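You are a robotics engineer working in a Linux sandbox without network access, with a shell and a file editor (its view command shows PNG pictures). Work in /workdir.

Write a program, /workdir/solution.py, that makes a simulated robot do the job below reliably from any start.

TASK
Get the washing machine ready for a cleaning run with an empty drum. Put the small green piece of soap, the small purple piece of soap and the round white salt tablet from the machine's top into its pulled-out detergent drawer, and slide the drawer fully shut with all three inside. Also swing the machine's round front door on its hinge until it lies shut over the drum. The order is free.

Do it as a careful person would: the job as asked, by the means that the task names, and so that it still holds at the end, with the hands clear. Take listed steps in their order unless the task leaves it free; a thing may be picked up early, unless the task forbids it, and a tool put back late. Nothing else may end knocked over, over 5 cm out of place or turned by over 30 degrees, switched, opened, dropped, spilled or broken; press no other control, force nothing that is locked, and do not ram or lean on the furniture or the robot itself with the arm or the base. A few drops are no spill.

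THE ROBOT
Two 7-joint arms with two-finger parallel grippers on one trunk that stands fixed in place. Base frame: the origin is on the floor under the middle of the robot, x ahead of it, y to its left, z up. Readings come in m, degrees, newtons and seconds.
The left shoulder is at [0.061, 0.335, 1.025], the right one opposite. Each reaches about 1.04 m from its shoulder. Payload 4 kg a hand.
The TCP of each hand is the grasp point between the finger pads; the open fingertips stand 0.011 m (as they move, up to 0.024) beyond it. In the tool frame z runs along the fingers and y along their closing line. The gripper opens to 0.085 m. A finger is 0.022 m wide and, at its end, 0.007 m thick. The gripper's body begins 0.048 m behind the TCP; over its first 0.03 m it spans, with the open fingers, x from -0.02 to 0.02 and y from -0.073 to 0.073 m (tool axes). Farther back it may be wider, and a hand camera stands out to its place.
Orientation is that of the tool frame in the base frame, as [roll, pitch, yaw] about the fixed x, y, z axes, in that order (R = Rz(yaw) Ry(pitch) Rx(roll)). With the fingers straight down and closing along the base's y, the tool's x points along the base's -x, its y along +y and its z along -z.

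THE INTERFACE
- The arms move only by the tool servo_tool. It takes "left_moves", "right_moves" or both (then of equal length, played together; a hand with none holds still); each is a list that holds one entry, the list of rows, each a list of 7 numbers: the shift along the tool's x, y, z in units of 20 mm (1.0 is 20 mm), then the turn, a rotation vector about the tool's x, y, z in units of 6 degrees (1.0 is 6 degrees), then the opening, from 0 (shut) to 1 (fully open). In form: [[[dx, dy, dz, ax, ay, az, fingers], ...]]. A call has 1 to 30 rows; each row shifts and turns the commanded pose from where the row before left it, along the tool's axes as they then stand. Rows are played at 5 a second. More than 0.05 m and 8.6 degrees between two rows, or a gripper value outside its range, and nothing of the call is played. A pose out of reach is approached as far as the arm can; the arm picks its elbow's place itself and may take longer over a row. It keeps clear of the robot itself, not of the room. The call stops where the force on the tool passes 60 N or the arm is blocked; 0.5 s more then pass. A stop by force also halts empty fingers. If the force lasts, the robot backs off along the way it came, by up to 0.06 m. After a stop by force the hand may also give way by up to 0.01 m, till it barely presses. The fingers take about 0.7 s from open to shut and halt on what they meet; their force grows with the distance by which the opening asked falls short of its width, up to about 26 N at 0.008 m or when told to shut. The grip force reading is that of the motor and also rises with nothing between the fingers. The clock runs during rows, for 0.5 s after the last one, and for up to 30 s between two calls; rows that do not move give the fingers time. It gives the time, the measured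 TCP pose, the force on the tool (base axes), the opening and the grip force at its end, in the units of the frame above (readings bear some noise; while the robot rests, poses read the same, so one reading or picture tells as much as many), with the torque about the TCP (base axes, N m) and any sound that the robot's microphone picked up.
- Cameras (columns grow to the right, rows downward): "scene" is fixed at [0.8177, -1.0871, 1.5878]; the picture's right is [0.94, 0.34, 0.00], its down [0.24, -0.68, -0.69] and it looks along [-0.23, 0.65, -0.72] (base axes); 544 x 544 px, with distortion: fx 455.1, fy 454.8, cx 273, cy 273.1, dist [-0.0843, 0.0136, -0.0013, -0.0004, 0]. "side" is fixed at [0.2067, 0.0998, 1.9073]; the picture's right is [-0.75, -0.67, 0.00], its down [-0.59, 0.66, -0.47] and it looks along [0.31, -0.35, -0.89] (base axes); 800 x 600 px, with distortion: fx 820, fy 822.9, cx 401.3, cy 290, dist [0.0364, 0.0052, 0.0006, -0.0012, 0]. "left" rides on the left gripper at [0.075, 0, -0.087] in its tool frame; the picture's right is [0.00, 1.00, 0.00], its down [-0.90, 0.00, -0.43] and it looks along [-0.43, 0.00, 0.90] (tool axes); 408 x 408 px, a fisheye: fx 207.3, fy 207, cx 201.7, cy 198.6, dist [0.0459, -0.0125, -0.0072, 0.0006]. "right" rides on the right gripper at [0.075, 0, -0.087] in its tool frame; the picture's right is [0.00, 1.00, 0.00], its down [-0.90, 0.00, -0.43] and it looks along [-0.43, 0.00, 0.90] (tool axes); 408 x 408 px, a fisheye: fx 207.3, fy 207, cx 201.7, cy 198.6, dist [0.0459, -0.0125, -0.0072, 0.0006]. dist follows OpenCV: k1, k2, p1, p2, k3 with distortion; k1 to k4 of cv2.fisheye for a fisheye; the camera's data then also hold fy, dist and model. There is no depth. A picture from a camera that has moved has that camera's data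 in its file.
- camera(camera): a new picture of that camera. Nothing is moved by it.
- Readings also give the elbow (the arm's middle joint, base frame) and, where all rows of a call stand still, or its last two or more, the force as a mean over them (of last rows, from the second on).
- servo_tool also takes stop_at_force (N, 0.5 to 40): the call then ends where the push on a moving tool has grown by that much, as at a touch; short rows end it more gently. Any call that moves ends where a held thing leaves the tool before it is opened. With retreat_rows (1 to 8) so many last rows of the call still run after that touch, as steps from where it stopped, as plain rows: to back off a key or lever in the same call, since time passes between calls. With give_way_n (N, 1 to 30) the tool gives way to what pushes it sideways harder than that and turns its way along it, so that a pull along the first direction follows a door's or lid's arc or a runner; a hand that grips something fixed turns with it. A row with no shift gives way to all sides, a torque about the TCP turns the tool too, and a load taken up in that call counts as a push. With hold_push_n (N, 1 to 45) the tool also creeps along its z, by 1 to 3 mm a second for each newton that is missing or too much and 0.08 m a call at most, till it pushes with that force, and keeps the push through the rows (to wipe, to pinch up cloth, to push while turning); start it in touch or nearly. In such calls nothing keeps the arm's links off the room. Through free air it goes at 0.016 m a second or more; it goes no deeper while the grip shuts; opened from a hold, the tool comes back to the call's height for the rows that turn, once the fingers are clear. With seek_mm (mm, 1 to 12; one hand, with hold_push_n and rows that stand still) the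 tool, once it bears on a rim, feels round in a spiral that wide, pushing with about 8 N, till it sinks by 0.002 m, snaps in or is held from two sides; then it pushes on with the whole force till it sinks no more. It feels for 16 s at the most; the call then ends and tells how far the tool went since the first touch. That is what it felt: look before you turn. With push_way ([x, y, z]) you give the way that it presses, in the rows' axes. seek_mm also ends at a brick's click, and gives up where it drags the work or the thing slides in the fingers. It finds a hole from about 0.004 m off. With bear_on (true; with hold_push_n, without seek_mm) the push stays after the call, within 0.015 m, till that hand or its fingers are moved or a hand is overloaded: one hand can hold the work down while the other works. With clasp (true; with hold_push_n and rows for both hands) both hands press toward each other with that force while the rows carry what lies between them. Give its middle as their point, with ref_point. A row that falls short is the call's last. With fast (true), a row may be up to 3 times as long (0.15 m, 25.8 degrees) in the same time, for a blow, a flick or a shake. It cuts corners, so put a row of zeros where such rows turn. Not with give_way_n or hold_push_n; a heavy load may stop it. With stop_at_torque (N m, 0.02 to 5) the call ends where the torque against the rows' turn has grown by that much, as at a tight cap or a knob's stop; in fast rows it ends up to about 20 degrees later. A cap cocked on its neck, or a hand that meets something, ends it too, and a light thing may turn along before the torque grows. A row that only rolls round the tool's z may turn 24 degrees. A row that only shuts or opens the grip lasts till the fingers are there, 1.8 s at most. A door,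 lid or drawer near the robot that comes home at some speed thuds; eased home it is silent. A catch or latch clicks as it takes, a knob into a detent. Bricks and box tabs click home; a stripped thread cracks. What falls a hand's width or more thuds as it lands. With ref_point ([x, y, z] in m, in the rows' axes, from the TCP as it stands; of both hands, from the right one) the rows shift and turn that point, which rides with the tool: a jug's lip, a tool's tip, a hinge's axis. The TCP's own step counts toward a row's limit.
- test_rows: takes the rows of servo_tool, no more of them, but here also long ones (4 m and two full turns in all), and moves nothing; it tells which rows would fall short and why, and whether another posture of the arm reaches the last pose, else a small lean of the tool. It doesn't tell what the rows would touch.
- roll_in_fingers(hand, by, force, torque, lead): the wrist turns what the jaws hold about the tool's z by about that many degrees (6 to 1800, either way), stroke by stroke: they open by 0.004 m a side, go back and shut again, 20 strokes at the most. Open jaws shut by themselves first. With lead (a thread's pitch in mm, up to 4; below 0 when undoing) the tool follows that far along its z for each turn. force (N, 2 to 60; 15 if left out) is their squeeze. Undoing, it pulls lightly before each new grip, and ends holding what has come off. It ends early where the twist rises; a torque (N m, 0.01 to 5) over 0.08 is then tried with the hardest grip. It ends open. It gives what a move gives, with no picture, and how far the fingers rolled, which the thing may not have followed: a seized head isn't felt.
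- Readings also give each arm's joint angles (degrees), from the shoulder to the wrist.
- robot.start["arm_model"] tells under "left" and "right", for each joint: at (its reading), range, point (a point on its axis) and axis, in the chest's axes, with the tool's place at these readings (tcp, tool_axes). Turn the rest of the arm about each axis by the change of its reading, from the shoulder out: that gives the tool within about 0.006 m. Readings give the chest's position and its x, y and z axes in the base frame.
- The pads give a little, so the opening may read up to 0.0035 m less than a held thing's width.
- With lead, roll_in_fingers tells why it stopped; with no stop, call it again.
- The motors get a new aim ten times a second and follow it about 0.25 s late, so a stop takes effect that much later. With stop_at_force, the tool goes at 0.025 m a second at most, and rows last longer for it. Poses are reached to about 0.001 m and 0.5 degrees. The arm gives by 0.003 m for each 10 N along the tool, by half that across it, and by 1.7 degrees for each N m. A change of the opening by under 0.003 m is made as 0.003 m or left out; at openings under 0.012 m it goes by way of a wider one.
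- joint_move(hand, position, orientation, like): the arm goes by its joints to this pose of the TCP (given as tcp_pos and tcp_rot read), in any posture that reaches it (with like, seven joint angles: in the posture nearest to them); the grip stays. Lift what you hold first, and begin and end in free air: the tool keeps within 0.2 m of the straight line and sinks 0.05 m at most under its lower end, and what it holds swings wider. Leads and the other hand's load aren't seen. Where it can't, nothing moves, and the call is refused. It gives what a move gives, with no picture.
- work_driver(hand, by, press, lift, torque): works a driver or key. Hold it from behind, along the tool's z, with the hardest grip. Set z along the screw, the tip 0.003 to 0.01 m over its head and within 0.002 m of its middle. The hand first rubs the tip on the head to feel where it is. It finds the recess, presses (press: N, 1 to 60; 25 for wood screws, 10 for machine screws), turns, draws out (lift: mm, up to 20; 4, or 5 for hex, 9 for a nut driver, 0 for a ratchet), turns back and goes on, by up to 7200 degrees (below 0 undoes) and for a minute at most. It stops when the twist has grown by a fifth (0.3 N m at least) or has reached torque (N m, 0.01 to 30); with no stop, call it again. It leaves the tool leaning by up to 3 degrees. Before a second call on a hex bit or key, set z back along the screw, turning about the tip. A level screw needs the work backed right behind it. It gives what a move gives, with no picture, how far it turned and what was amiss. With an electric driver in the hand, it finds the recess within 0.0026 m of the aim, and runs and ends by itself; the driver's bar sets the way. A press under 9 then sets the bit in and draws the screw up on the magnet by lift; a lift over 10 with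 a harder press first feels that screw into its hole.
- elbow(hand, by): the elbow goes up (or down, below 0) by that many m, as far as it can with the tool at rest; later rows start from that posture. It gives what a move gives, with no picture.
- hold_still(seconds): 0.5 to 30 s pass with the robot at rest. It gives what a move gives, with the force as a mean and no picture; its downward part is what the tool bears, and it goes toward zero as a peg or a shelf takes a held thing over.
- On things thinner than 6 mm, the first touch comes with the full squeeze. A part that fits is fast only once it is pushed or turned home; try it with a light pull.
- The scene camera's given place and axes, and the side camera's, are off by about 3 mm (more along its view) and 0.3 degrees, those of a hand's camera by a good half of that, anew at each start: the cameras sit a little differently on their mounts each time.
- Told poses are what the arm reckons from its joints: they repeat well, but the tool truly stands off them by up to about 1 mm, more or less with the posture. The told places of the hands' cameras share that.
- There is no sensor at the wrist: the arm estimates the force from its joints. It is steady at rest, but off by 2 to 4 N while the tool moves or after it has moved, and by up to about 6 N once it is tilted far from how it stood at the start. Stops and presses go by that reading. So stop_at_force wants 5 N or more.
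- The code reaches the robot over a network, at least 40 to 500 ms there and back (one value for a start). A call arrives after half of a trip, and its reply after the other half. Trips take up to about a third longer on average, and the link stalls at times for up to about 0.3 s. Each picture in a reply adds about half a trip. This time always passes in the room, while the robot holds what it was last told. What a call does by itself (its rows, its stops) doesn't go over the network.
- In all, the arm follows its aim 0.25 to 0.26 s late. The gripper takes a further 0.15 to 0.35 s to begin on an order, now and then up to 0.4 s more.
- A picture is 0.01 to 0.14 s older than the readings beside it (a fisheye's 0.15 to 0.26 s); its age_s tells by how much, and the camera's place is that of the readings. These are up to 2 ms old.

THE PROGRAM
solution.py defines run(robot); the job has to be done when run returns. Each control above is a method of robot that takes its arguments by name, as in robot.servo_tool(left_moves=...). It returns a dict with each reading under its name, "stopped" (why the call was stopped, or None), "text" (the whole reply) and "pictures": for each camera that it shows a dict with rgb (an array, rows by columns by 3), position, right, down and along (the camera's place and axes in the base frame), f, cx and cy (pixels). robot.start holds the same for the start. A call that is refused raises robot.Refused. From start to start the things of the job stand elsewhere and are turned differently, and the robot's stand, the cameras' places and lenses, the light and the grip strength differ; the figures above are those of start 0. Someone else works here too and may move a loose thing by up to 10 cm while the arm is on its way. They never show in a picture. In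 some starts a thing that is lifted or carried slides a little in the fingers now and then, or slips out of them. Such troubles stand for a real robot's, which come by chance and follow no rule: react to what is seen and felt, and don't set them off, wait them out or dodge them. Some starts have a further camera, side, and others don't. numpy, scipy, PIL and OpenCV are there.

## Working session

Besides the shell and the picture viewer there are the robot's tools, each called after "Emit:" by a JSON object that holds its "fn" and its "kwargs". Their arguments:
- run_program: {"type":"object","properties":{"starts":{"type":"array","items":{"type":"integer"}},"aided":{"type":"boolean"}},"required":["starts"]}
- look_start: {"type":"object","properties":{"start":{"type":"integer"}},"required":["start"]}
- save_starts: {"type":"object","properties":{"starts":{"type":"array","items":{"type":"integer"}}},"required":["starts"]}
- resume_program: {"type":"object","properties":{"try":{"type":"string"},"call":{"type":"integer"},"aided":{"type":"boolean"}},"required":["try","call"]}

Start 0 reads:
time: 0.0
left_tcp_pos: [0.5193, 0.451, 1.0933]
left_tcp_rot: [179.9, 0.1, -179.9]
left_wrist_force: [0.0, 0.0, 0.0]
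left_torque: [0.0, 0.0, 0.0]
left_finger_gap: 0.0851
left_gripper_force: 0.0
left_joint angles: [12.3, 25.8, 45.9, 70.8, -18.2, 90.4, -149.7]
left_elbow: [0.2439, 0.297, 1.4019]
right_tcp_pos: [0.4099, -0.4298, 1.1353]
right_tcp_rot: [180.0, 0.1, -180.0]
right_wrist_force: [0.0, 0.0, 0.0]
right_torque: [0.0, 0.0, 0.0]
right_finger_gap: 0.0851
right_gripper_force: 0.0
right_joint angles: [46.6, 17.1, 85.6, 84.5, -17.1, 93.9, -142.3]
right_elbow: [0.157, -0.2439, 1.4251]
chest position: [-0.0002, -0.0, 1.0251]
chest axes: [[1.0, 0.0002, 0.0], [-0.0002, 1.0, 0.0], [0.0, 0.0, 1.0]]
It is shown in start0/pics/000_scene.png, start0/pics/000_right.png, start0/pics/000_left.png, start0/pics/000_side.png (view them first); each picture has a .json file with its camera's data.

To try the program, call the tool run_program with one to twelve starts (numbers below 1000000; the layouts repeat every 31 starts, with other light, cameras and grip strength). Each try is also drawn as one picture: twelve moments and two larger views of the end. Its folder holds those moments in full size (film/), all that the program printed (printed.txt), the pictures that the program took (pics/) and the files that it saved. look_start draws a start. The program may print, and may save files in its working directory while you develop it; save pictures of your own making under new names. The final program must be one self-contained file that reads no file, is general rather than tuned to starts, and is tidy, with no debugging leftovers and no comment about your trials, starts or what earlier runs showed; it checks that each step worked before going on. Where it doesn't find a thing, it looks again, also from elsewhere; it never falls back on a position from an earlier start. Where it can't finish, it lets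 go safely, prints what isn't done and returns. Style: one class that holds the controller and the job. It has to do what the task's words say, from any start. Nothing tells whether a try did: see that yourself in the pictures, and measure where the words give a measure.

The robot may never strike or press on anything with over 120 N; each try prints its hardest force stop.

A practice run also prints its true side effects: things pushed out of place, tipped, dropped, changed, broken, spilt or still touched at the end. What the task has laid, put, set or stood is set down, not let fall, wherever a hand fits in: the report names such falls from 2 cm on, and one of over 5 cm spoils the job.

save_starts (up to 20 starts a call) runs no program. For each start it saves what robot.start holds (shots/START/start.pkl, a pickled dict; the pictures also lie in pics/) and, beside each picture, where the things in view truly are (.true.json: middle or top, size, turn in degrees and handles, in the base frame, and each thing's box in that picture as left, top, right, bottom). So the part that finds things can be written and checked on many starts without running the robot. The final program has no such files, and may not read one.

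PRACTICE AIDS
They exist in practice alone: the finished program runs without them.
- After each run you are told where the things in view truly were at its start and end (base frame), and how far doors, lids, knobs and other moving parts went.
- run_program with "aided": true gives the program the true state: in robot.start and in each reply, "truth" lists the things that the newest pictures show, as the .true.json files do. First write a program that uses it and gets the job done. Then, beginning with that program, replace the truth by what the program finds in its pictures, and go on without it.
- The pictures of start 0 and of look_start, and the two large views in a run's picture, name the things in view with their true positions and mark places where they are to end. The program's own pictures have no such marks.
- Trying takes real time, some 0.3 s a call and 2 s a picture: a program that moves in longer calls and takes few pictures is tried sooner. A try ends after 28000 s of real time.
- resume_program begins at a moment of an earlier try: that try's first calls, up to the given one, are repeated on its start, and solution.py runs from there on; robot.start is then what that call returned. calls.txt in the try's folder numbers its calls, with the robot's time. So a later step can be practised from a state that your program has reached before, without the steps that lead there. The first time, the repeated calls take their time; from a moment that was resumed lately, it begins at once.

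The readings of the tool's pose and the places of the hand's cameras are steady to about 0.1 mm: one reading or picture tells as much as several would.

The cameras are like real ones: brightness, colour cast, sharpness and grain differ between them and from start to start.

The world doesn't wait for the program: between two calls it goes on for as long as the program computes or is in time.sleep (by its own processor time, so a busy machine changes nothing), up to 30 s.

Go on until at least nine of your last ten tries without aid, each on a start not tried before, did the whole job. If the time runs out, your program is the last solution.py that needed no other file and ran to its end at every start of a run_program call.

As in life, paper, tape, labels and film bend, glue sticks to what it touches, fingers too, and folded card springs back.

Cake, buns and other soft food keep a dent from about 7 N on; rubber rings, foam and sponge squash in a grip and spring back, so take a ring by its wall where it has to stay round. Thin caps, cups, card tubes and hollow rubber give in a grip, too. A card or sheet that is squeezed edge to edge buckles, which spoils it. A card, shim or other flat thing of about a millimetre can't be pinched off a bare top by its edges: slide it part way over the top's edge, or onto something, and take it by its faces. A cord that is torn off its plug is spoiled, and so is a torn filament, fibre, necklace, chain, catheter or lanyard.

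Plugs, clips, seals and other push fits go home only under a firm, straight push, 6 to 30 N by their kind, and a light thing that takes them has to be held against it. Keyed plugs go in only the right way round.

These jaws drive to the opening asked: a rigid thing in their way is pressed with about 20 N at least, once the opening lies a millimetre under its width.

```bash
cd /workdir; ls -laR . | head -50; cat start0/pics/*.json; nproc; python3 -V; python3 -c "import cv2, scipy, numpy; print(cv2.__version__, scipy.__version__, numpy.__version__)"
```

```text
.:
total 16
drwxr-xr-x  4 agent agent 4096 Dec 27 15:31 .
drwxr-xr-x 22 root  root  4096 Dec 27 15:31 ..
drwxr-xr-x  2 agent agent 4096 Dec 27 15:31 pics
drwxr-xr-x  3 agent agent 4096 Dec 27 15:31 start0

./pics:
total 8
drwxr-xr-x 2 agent agent 4096 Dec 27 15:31 .
drwxr-xr-x 4 agent agent 4096 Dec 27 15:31 ..

./start0:
total 12
drwxr-xr-x 3 agent agent 4096 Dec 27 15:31 .
drwxr-xr-x 4 agent agent 4096 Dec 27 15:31 ..
drwxr-xr-x 2 agent agent 4096 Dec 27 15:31 pics

./start0/pics:
total 1652
drwxr-xr-x 2 agent agent   4096 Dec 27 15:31 .
drwxr-xr-x 3 agent agent   4096 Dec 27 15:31 ..
-rw-r--r-- 1 agent agent    268 Jan  1  1970 000_left.json
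-rw-r--r-- 1 agent agent 252880 Jan  1  1970 000_left.png
-rw-r--r-- 1 agent agent    272 Jan  1  1970 000_right.json
-rw-r--r-- 1 agent agent 265081 Jan  1  1970 000_right.png
-rw-r--r-- 1 agent agent    277 Jan  1  1970 000_scene.json
-rw-r--r-- 1 agent agent 403733 Jan  1  1970 000_scene.png
-rw-r--r-- 1 agent agent    277 Jan  1  1970 000_side.json
-rw-r--r-- 1 agent agent 737365 Jan  1  1970 000_side.png
{"position": [0.4444, 0.4509, 1.18], "right": [-0.0012, 1.0, 0.0018], "down": [0.9023, 0.0003, 0.431], "along": [0.431, 0.0021, -0.9023], "f": 207.3, "cx": 201.7, "cy": 198.6, "fy": 207.0, "dist": [0.0459, -0.0125, -0.0072, 0.0006], "model": "fisheye", "age_s": 0.245}{"position": [0.3333, -0.43, 1.2225], "right": [-0.0006, 1.0, 0.0017], "down": [0.9026, -0.0001, 0.4306], "along": [0.4306, 0.0018, -0.9026], "f": 207.3, "cx": 201.7, "cy": 198.6, "fy": 207.0, "dist": [0.0459, -0.0125, -0.0072, 0.0006], "model": "fisheye", "age_s": 0.176}{"position": [0.8177, -1.0871, 1.5878], "right": [0.9422, 0.3351, 0.0], "down": [0.2418, -0.6799, -0.6922], "along": [-0.232, 0.6522, -0.7217], "f": 455.1, "cx": 273.0, "cy": 273.1, "fy": 454.8, "dist": [-0.0843, 0.0136, -0.0013, -0.0004, 0], "model": "radial", "age_s": 0.042}{"position": [0.2067, 0.0998, 1.9073], "right": [-0.7457, -0.6663, 0.0], "down": [-0.5898, 0.6602, -0.4651], "along": [0.3099, -0.3468, -0.8853], "f": 820.0, "cx": 401.3, "cy": 290.0, "fy": 822.9, "dist": [0.0364, 0.0052, 0.0006, -0.0012, 0], "model": "radial", "age_s": 0.054}2
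Python 3.13.15
4.12.0 1.16.1 2.3.5
```

View /workdir/start0/pics/000_scene.png

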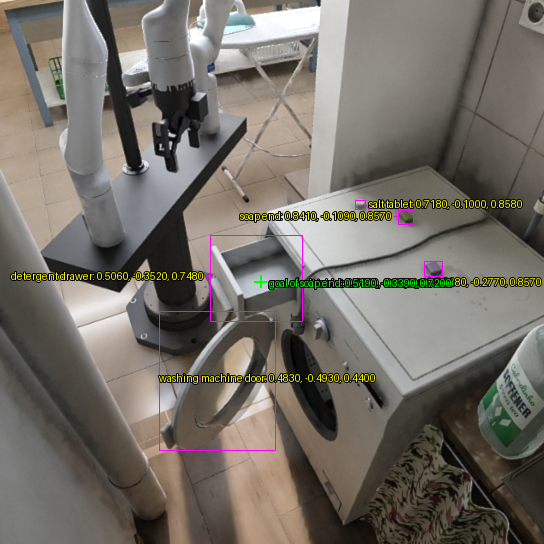

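View /workdir/start0/pics/000_side.png

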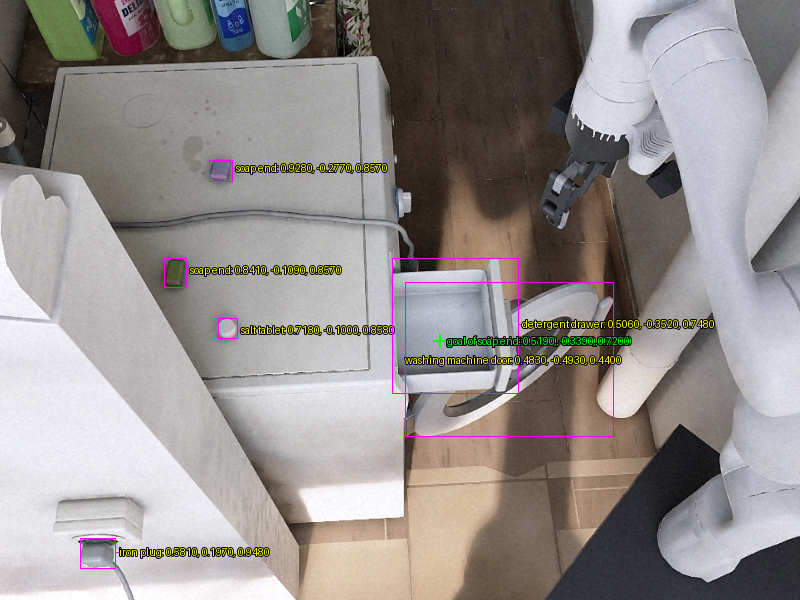

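View /workdir/start0/pics/000_left.png

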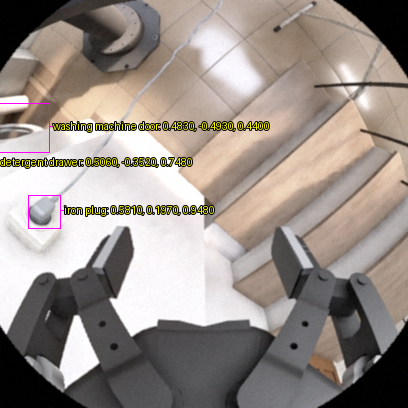

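View /workdir/start0/pics/000_right.png

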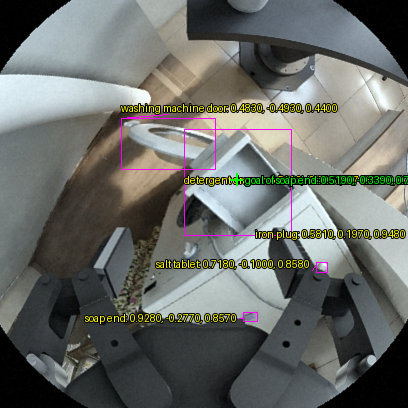

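Emit:
{"fn": "save_starts", "kwargs": {"starts": [0,1,2,3,4,5,6,7,8,9,10,11,12,13,14,15,16,17,18,19]}}

```text
shots/0: start.pkl, pics/000_scene.true.json, pics/000_right.true.json, pics/000_left.true.json, pics/000_side.true.json
shots/1: start.pkl, pics/000_scene.true.json, pics/000_right.true.json, pics/000_left.true.json, pics/000_side.true.json
shots/2: start.pkl, pics/000_scene.true.json, pics/000_right.true.json, pics/000_left.true.json, pics/000_side.true.json
shots/3: start.pkl, pics/000_scene.true.json, pics/000_right.true.json, pics/000_left.true.json, pics/000_side.true.json
shots/4: start.pkl, pics/000_scene.true.json, pics/000_right.true.json, pics/000_left.true.json, pics/000_side.true.json
shots/5: start.pkl, pics/000_scene.true.json, pics/000_right.true.json, pics/000_left.true.json, pics/000_side.true.json
shots/6: start.pkl, pics/000_scene.true.json, pics/000_right.true.json, pics/000_left.true.json
shots/7: start.pkl, pics/000_scene.true.json, pics/000_right.true.json, pics/000_left.true.json, pics/000_side.true.json
shots/8: start.pkl, pics/000_scene.true.json, pics/000_right.true.json, pics/000_left.true.json, pics/000_side.true.json
shots/9: start.pkl, pics/000_scene.true.json, pics/000_right.true.json, pics/000_left.true.json, pics/000_side.true.json
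shots/10: start.pkl, pics/000_scene.true.json, pics/000_right.true.json, pics/000_left.true.json, pics/000_side.true.json
shots/11: start.pkl, pics/000_scene.true.json, pics/000_right.true.json, pics/000_left.true.json, pics/000_side.true.json
shots/12: start.pkl, pics/000_scene.true.json, pics/000_right.true.json, pics/000_left.true.json, pics/000_side.true.json
shots/13: start.pkl, pics/000_scene.true.json, pics/000_right.true.json, pics/000_left.true.json, pics/000_side.true.json
shots/14: start.pkl, pics/000_scene.true.json, pics/000_right.true.json, pics/000_left.true.json, pics/000_side.true.json
shots/15: start.pkl, pics/000_scene.true.json, pics/000_right.true.json, pics/000_left.true.json, pics/000_side.true.json
shots/16: start.pkl, pics/000_scene.true.json, pics/000_right.true.json, pics/000_left.true.json, pics/000_side.true.json
shots/17: start.pkl, pics/000_scene.true.json, pics/000_right.true.json, pics/000_left.true.json, pics/000_side.true.json
shots/18: start.pkl, pics/000_scene.true.json, pics/000_right.true.json, pics/000_left.true.json, pics/000_side.true.json
shots/19: start.pkl, pics/000_scene.true.json, pics/000_right.true.json, pics/000_left.true.json, pics/000_side.true.json
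```

```bash
cd /workdir; ls -R shots/0; for f in shots/0/pics/*.true.json; do echo $f; cat $f; echo; done; python3 -c "
import pickle
d=pickle.load(open('shots/0/start.pkl','rb'))
for k,v in d.items():
    if k=='pictures':
        for c,p in v.items(): print(c,{a:(b.shape if hasattr(b,'shape') and b.size>9 else b) for a,b in p.items()})
    else: print(k,repr(v))
"
```

```text
shots/0:
pics
start.pkl

shots/0/pics:
000_left.json
000_left.png
000_left.true.json
000_right.json
000_right.png
000_right.true.json
000_scene.json
000_scene.png
000_scene.true.json
000_side.json
000_side.png
000_side.true.json
shots/0/pics/000_left.true.json
{"time_s": 0.0, "things": [{"name": "salt tablet", "centre": [0.718, -0.1, 0.858], "size": [0.027, 0.027, 0.016], "yaw": -121.0, "tilt": 0, "foot_top_z": [0.85, 0.866]}, {"name": "detergent drawer", "top": [0.519, -0.339, 0.72], "size": [0.16, 0.13], "yaw": -45.0}, {"name": "soap end", "centre": [0.841, -0.109, 0.857], "size": [0.043, 0.025, 0.014], "yaw": -52.0, "tilt": 0, "foot_top_z": [0.85, 0.864]}, {"name": "soap end", "centre": [0.928, -0.277, 0.857], "size": [0.036, 0.03, 0.013], "yaw": -54.0, "tilt": 0, "foot_top_z": [0.85, 0.863]}, {"name": "detergent drawer", "centre": [0.506, -0.352, 0.748], "handles": [[0.443, -0.415, 0.727]], "moves": "slides", "axis": [-0.71, -0.71, 0.0], "now": 0.15, "shut_open": [0.0, 0.16], "box": [-39, 116, -7, 185]}, {"name": "washing machine door", "centre": [0.483, -0.493, 0.44], "handles": [[0.39, -0.701, 0.44]], "moves": "turns", "axis": [0.0, 0.0, -1.0], "pivot": [0.527, -0.272, 0.44], "now": 60.0, "shut_open": [0.0, 150.0], "box": [-29, 103, 49, 152]}, {"name": "iron plug", "centre": [0.581, 0.197, 0.948], "size": [0.036, 0.04, 0.04], "yaw": -135.0, "tilt": 90, "foot_top_z": [0.928, 0.968], "box":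 [28, 195, 60, 228]}]}
shots/0/pics/000_right.true.json
{"time_s": 0.0, "things": [{"name": "salt tablet", "centre": [0.718, -0.1, 0.858], "size": [0.027, 0.027, 0.016], "yaw": -121.0, "tilt": 0, "foot_top_z": [0.85, 0.866], "box": [316, 262, 327, 272]}, {"name": "detergent drawer", "top": [0.519, -0.339, 0.72], "size": [0.16, 0.13], "yaw": -45.0}, {"name": "soap end", "centre": [0.841, -0.109, 0.857], "size": [0.043, 0.025, 0.014], "yaw": -52.0, "tilt": 0, "foot_top_z": [0.85, 0.864]}, {"name": "soap end", "centre": [0.928, -0.277, 0.857], "size": [0.036, 0.03, 0.013], "yaw": -54.0, "tilt": 0, "foot_top_z": [0.85, 0.863], "box": [243, 312, 257, 321]}, {"name": "detergent drawer", "centre": [0.506, -0.352, 0.748], "handles": [[0.443, -0.415, 0.727]], "moves": "slides", "axis": [-0.71, -0.71, 0.0], "now": 0.15, "shut_open": [0.0, 0.16], "box": [184, 129, 291, 235]}, {"name": "washing machine door", "centre": [0.483, -0.493, 0.44], "handles": [[0.39, -0.701, 0.44]], "moves": "turns", "axis": [0.0, 0.0, -1.0], "pivot": [0.527, -0.272, 0.44], "now": 60.0, "shut_open": [0.0, 150.0], "box": [121, 118, 215, 169]}, {"name": "iron plug", "centre": [0.581, 0.197, 0.948], "size": [0.036, 0.04, 0.04], "yaw": -135.0, "tilt": 90, "foot_top_z": [0.928, 0.968], "box": [416, 222, 433, 241]}]}
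shots/0/pics/000_scene.true.json
{"time_s": 0.0, "things": [{"name": "salt tablet", "centre": [0.718, -0.1, 0.858], "size": [0.027, 0.027, 0.016], "yaw": -121.0, "tilt": 0, "foot_top_z": [0.85, 0.866], "box": [355, 200, 365, 209]}, {"name": "detergent drawer", "top": [0.519, -0.339, 0.72], "size": [0.16, 0.13], "yaw": -45.0}, {"name": "soap end", "centre": [0.841, -0.109, 0.857], "size": [0.043, 0.025, 0.014], "yaw": -52.0, "tilt": 0, "foot_top_z": [0.85, 0.864], "box": [398, 210, 413, 224]}, {"name": "soap end", "centre": [0.928, -0.277, 0.857], "size": [0.036, 0.03, 0.013], "yaw": -54.0, "tilt": 0, "foot_top_z": [0.85, 0.863], "box": [424, 261, 442, 276]}, {"name": "detergent drawer", "centre": [0.506, -0.352, 0.748], "handles": [[0.443, -0.415, 0.727]], "moves": "slides", "axis": [-0.71, -0.71, 0.0], "now": 0.15, "shut_open": [0.0, 0.16], "box": [210, 235, 302, 321]}, {"name": "washing machine door", "centre": [0.483, -0.493, 0.44], "handles": [[0.39, -0.701, 0.44]], "moves": "turns", "axis": [0.0, 0.0, -1.0], "pivot": [0.527, -0.272, 0.44], "now": 60.0, "shut_open": [0.0, 150.0], "box": [159, 311, 275, 450]}, {"name": "iron plug", "centre": [0.581, 0.197, 0.948], "size": [0.036, 0.04, 0.04], "yaw": -135.0, "tilt": 90, "foot_top_z": [0.928, 0.968]}]}
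shots/0/pics/000_side.true.json
{"time_s": 0.0, "things": [{"name": "salt tablet", "centre": [0.718, -0.1, 0.858], "size": [0.027, 0.027, 0.016], "yaw": -121.0, "tilt": 0, "foot_top_z": [0.85, 0.866], "box": [218, 318, 237, 338]}, {"name": "detergent drawer", "top": [0.519, -0.339, 0.72], "size": [0.16, 0.13], "yaw": -45.0}, {"name": "soap end", "centre": [0.841, -0.109, 0.857], "size": [0.043, 0.025, 0.014], "yaw": -52.0, "tilt": 0, "foot_top_z": [0.85, 0.864], "box": [164, 258, 186, 287]}, {"name": "soap end", "centre": [0.928, -0.277, 0.857], "size": [0.036, 0.03, 0.013], "yaw": -54.0, "tilt": 0, "foot_top_z": [0.85, 0.863], "box": [209, 160, 232, 181]}, {"name": "detergent drawer", "centre": [0.506, -0.352, 0.748], "handles": [[0.443, -0.415, 0.727]], "moves": "slides", "axis": [-0.71, -0.71, 0.0], "now": 0.15, "shut_open": [0.0, 0.16], "box": [392, 258, 518, 393]}, {"name": "washing machine door", "centre": [0.483, -0.493, 0.44], "handles": [[0.39, -0.701, 0.44]], "moves": "turns", "axis": [0.0, 0.0, -1.0], "pivot": [0.527, -0.272, 0.44], "now": 60.0, "shut_open": [0.0, 150.0], "box": [405, 282, 613, 436]}, {"name": "iron plug", "centre": [0.581, 0.197, 0.948], "size": [0.036, 0.04, 0.04], "yaw": -135.0, "tilt": 90, "foot_top_z": [0.928, 0.968], "box": [80, 538, 115, 568]}]}
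stopped None
text 'time: 0.0\nleft_tcp_pos: [0.5193, 0.451, 1.0933]\nleft_tcp_rot: [179.9, 0.1, -179.9]\nleft_wrist_force: [0.0, 0.0, 0.0]\nleft_torque: [0.0, 0.0, 0.0]\nleft_finger_gap: 0.0851\nleft_gripper_force: 0.0\nleft_joint angles: [12.3, 25.8, 45.9, 70.8, -18.2, 90.4, -149.7]\nleft_elbow: [0.2439, 0.297, 1.4019]\nright_tcp_pos: [0.4099, -0.4298, 1.1353]\nright_tcp_rot: [180.0, 0.1, -180.0]\nright_wrist_force: [0.0, 0.0, 0.0]\nright_torque: [0.0, 0.0, 0.0]\nright_finger_gap: 0.0851\nright_gripper_force: 0.0\nright_joint angles: [46.6, 17.1, 85.6, 84.5, -17.1, 93.9, -142.3]\nright_elbow: [0.157, -0.2439, 1.4251]\nchest position: [-0.0002, -0.0, 1.0251]\nchest axes: [[1.0, 0.0002, 0.0], [-0.0002, 1.0, 0.0], [0.0, 0.0, 1.0]]'
time 0.0
left_tcp_pos [0.5193, 0.451, 1.0933]
left_tcp_rot [179.9, 0.1, -179.9]
left_wrist_force [0.0, 0.0, 0.0]
left_torque [0.0, 0.0, 0.0]
left_finger_gap 0.0851
left_gripper_force 0.0
left_joint angles [12.3, 25.8, 45.9, 70.8, -18.2, 90.4, -149.7]
left_elbow [0.2439, 0.297, 1.4019]
right_tcp_pos [0.4099, -0.4298, 1.1353]
right_tcp_rot [180.0, 0.1, -180.0]
right_wrist_force [0.0, 0.0, 0.0]
right_torque [0.0, 0.0, 0.0]
right_finger_gap 0.0851
right_gripper_force 0.0
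right_joint angles [46.6, 17.1, 85.6, 84.5, -17.1, 93.9, -142.3]
right_elbow [0.157, -0.2439, 1.4251]
chest position [-0.0002, -0.0, 1.0251]
chest axes [[1.0, 0.0002, 0.0], [-0.0002, 1.0, 0.0], [0.0, 0.0, 1.0]]
scene {'position': array([ 0.8177, -1.0871,  1.5878]), 'right': array([0.9422, 0.3351, 0.    ]), 'down': array([ 0.2418, -0.6799, -0.6922]), 'along': array([-0.232 ,  0.6522, -0.7217]), 'f': 455.1, 'cx': 273.0, 'cy': 273.1, 'fy': 454.8, 'dist': array([-0.0843,  0.0136, -0.0013, -0.0004,  0.    ]), 'model': 'radial', 'age_s': 0.042, 'rgb': (544, 544, 3)}
right {'position': array([ 0.3333, -0.43  ,  1.2225]), 'right': array([-6.0e-04,  1.0e+00,  1.7e-03]), 'down': array([ 9.026e-01, -1.000e-04,  4.306e-01]), 'along': array([ 0.4306,  0.0018, -0.9026]), 'f': 207.3, 'cx': 201.7, 'cy': 198.6, 'fy': 207.0, 'dist': array([ 0.0459, -0.0125, -0.0072,  0.0006]), 'model': 'fisheye', 'age_s': 0.176, 'rgb': (408, 408, 3)}
left {'position': array([0.4444, 0.4509, 1.18  ]), 'right': array([-0.0012,  1.    ,  0.0018]), 'down': array([9.023e-01, 3.000e-04, 4.310e-01]), 'along': array([ 0.431 ,  0.0021, -0.9023]), 'f': 207.3, 'cx': 201.7, 'cy': 198.6, 'fy': 207.0, 'dist': array([ 0.0459, -0.0125, -0.0072,  0.0006]), 'model': 'fisheye', 'age_s': 0.245, 'rgb': (408, 408, 3)}
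side {'position': array([0.2067, 0.0998, 1.9073]), 'right': array([-0.7457, -0.6663,  0.    ]), 'down': array([-0.5898,  0.6602, -0.4651]), 'along': array([ 0.3099, -0.3468, -0.8853]), 'f': 820.0, 'cx': 401.3, 'cy': 290.0, 'fy': 822.9, 'dist': array([ 0.0364,  0.0052,  0.0006, -0.0012,  0.    ]), 'model': 'radial', 'age_s': 0.054, 'rgb': (600, 800, 3)}
arm_model {'left': {'at': [12.34, 25.78, 45.88, 70.83, -18.18, 90.45, -149.69], 'range': [[-175.0, 175.0], [-126.0, 126.0], [-175.0, 175.0], [2.0, 145.0], [-175.0, 175.0], [-117.0, 117.0], [-175.0, 175.0]], 'point': [[0.06, 0.33, -0.1284], [0.0612, 0.3353, 0.0], [0.1519, 0.3219, 0.1894], [0.2443, 0.2972, 0.3769], [0.4273, 0.3973, 0.3769], [0.5188, 0.4506, 0.378], [0.5191, 0.4507, 0.2105]], 'axis': [[0.0, 0.0, -1.0], [0.2137, 0.9769, 0.0], [0.4248, -0.0929, 0.9005], [-0.4827, 0.8183, 0.3122], [0.8629, 0.5053, 0.0097], [-0.5053, 0.8629, 0.0001], [0.0016, 0.0011, -1.0]], 'slides': [False, False, False, False, False, False, False], 'tcp': [0.5193, 0.4508, 0.0685], 'tool_axes': [[-1.0, -0.0008, -0.0016], [-0.0008, 1.0, 0.0011], [0.0016, 0.0011, -1.0]]}, 'right': {'at': [46.58, 17.06, 85.65, 84.53, -17.11, 93.93, -142.31], 'range': [[-175.0, 175.0], [-126.0, 126.0], [-175.0, 175.0], [2.0, 145.0], [-175.0, 175.0], [-117.0, 117.0], [-175.0, 175.0]], 'point': [[0.06, -0.33, -0.1284], [0.0639, -0.3337, 0.0], [0.111, -0.2932, 0.2011], [0.1572, -0.2437, 0.4004], [0.3257, -0.3659, 0.4129], [0.4094, -0.4304, 0.4202], [0.4097, -0.4301, 0.2527]], 'axis': [[0.0, 0.0, 1.0], [-0.7264, 0.6873, 0.0], [-0.2016, -0.2131, -0.956], [0.6001, 0.7446, -0.2925], [-0.7898, 0.6095, -0.0689], [0.6109, 0.7917, 0.001], [-0.0009, -0.0006, 1.0]], 'slides': [False, False, False, False, False, False, False], 'tcp': [0.4098, -0.4301, 0.1107], 'tool_axes': [[-1.0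, -0.0006, -0.0009], [-0.0006, 1.0, 0.0006], [0.0009, 0.0006, -1.0]]}}
```

Emit:
{"fn": "save_starts", "kwargs": {"starts": [20,21,22,23,24,25,26,27,28,29,30,31,32,33,34,35,36,37,38,39]}}

```text
shots/20: start.pkl, pics/000_scene.true.json, pics/000_right.true.json, pics/000_left.true.json, pics/000_side.true.json
shots/21: start.pkl, pics/000_scene.true.json, pics/000_right.true.json, pics/000_left.true.json, pics/000_side.true.json
shots/22: start.pkl, pics/000_scene.true.json, pics/000_right.true.json, pics/000_left.true.json, pics/000_side.true.json
shots/23: start.pkl, pics/000_scene.true.json, pics/000_right.true.json, pics/000_left.true.json, pics/000_side.true.json
shots/24: start.pkl, pics/000_scene.true.json, pics/000_right.true.json, pics/000_left.true.json, pics/000_side.true.json
shots/25: start.pkl, pics/000_scene.true.json, pics/000_right.true.json, pics/000_left.true.json, pics/000_side.true.json
shots/26: start.pkl, pics/000_scene.true.json, pics/000_right.true.json, pics/000_left.true.json, pics/000_side.true.json
shots/27: start.pkl, pics/000_scene.true.json, pics/000_right.true.json, pics/000_left.true.json, pics/000_side.true.json
shots/28: start.pkl, pics/000_scene.true.json, pics/000_right.true.json, pics/000_left.true.json, pics/000_side.true.json
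shots/29: start.pkl, pics/000_scene.true.json, pics/000_right.true.json, pics/000_left.true.json, pics/000_side.true.json
shots/30: start.pkl, pics/000_scene.true.json, pics/000_right.true.json, pics/000_left.true.json, pics/000_side.true.json
shots/31: start.pkl, pics/000_scene.true.json, pics/000_right.true.json, pics/000_left.true.json, pics/000_side.true.json
shots/32: start.pkl, pics/000_scene.true.json, pics/000_right.true.json, pics/000_left.true.json, pics/000_side.true.json
shots/33: start.pkl, pics/000_scene.true.json, pics/000_right.true.json, pics/000_left.true.json, pics/000_side.true.json
shots/34: start.pkl, pics/000_scene.true.json, pics/000_right.true.json, pics/000_left.true.json, pics/000_side.true.json
shots/35: start.pkl, pics/000_scene.true.json, pics/000_right.true.json, pics/000_left.true.json, pics/000_side.true.json
shots/36: start.pkl, pics/000_scene.true.json, pics/000_right.true.json, pics/000_left.true.json, pics/000_side.true.json
shots/37: start.pkl, pics/000_scene.true.json, pics/000_right.true.json, pics/000_left.true.json, pics/000_side.true.json
shots/38: start.pkl, pics/000_scene.true.json, pics/000_right.true.json, pics/000_left.true.json, pics/000_side.true.json
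shots/39: start.pkl, pics/000_scene.true.json, pics/000_right.true.json, pics/000_left.true.json, pics/000_side.true.json
```

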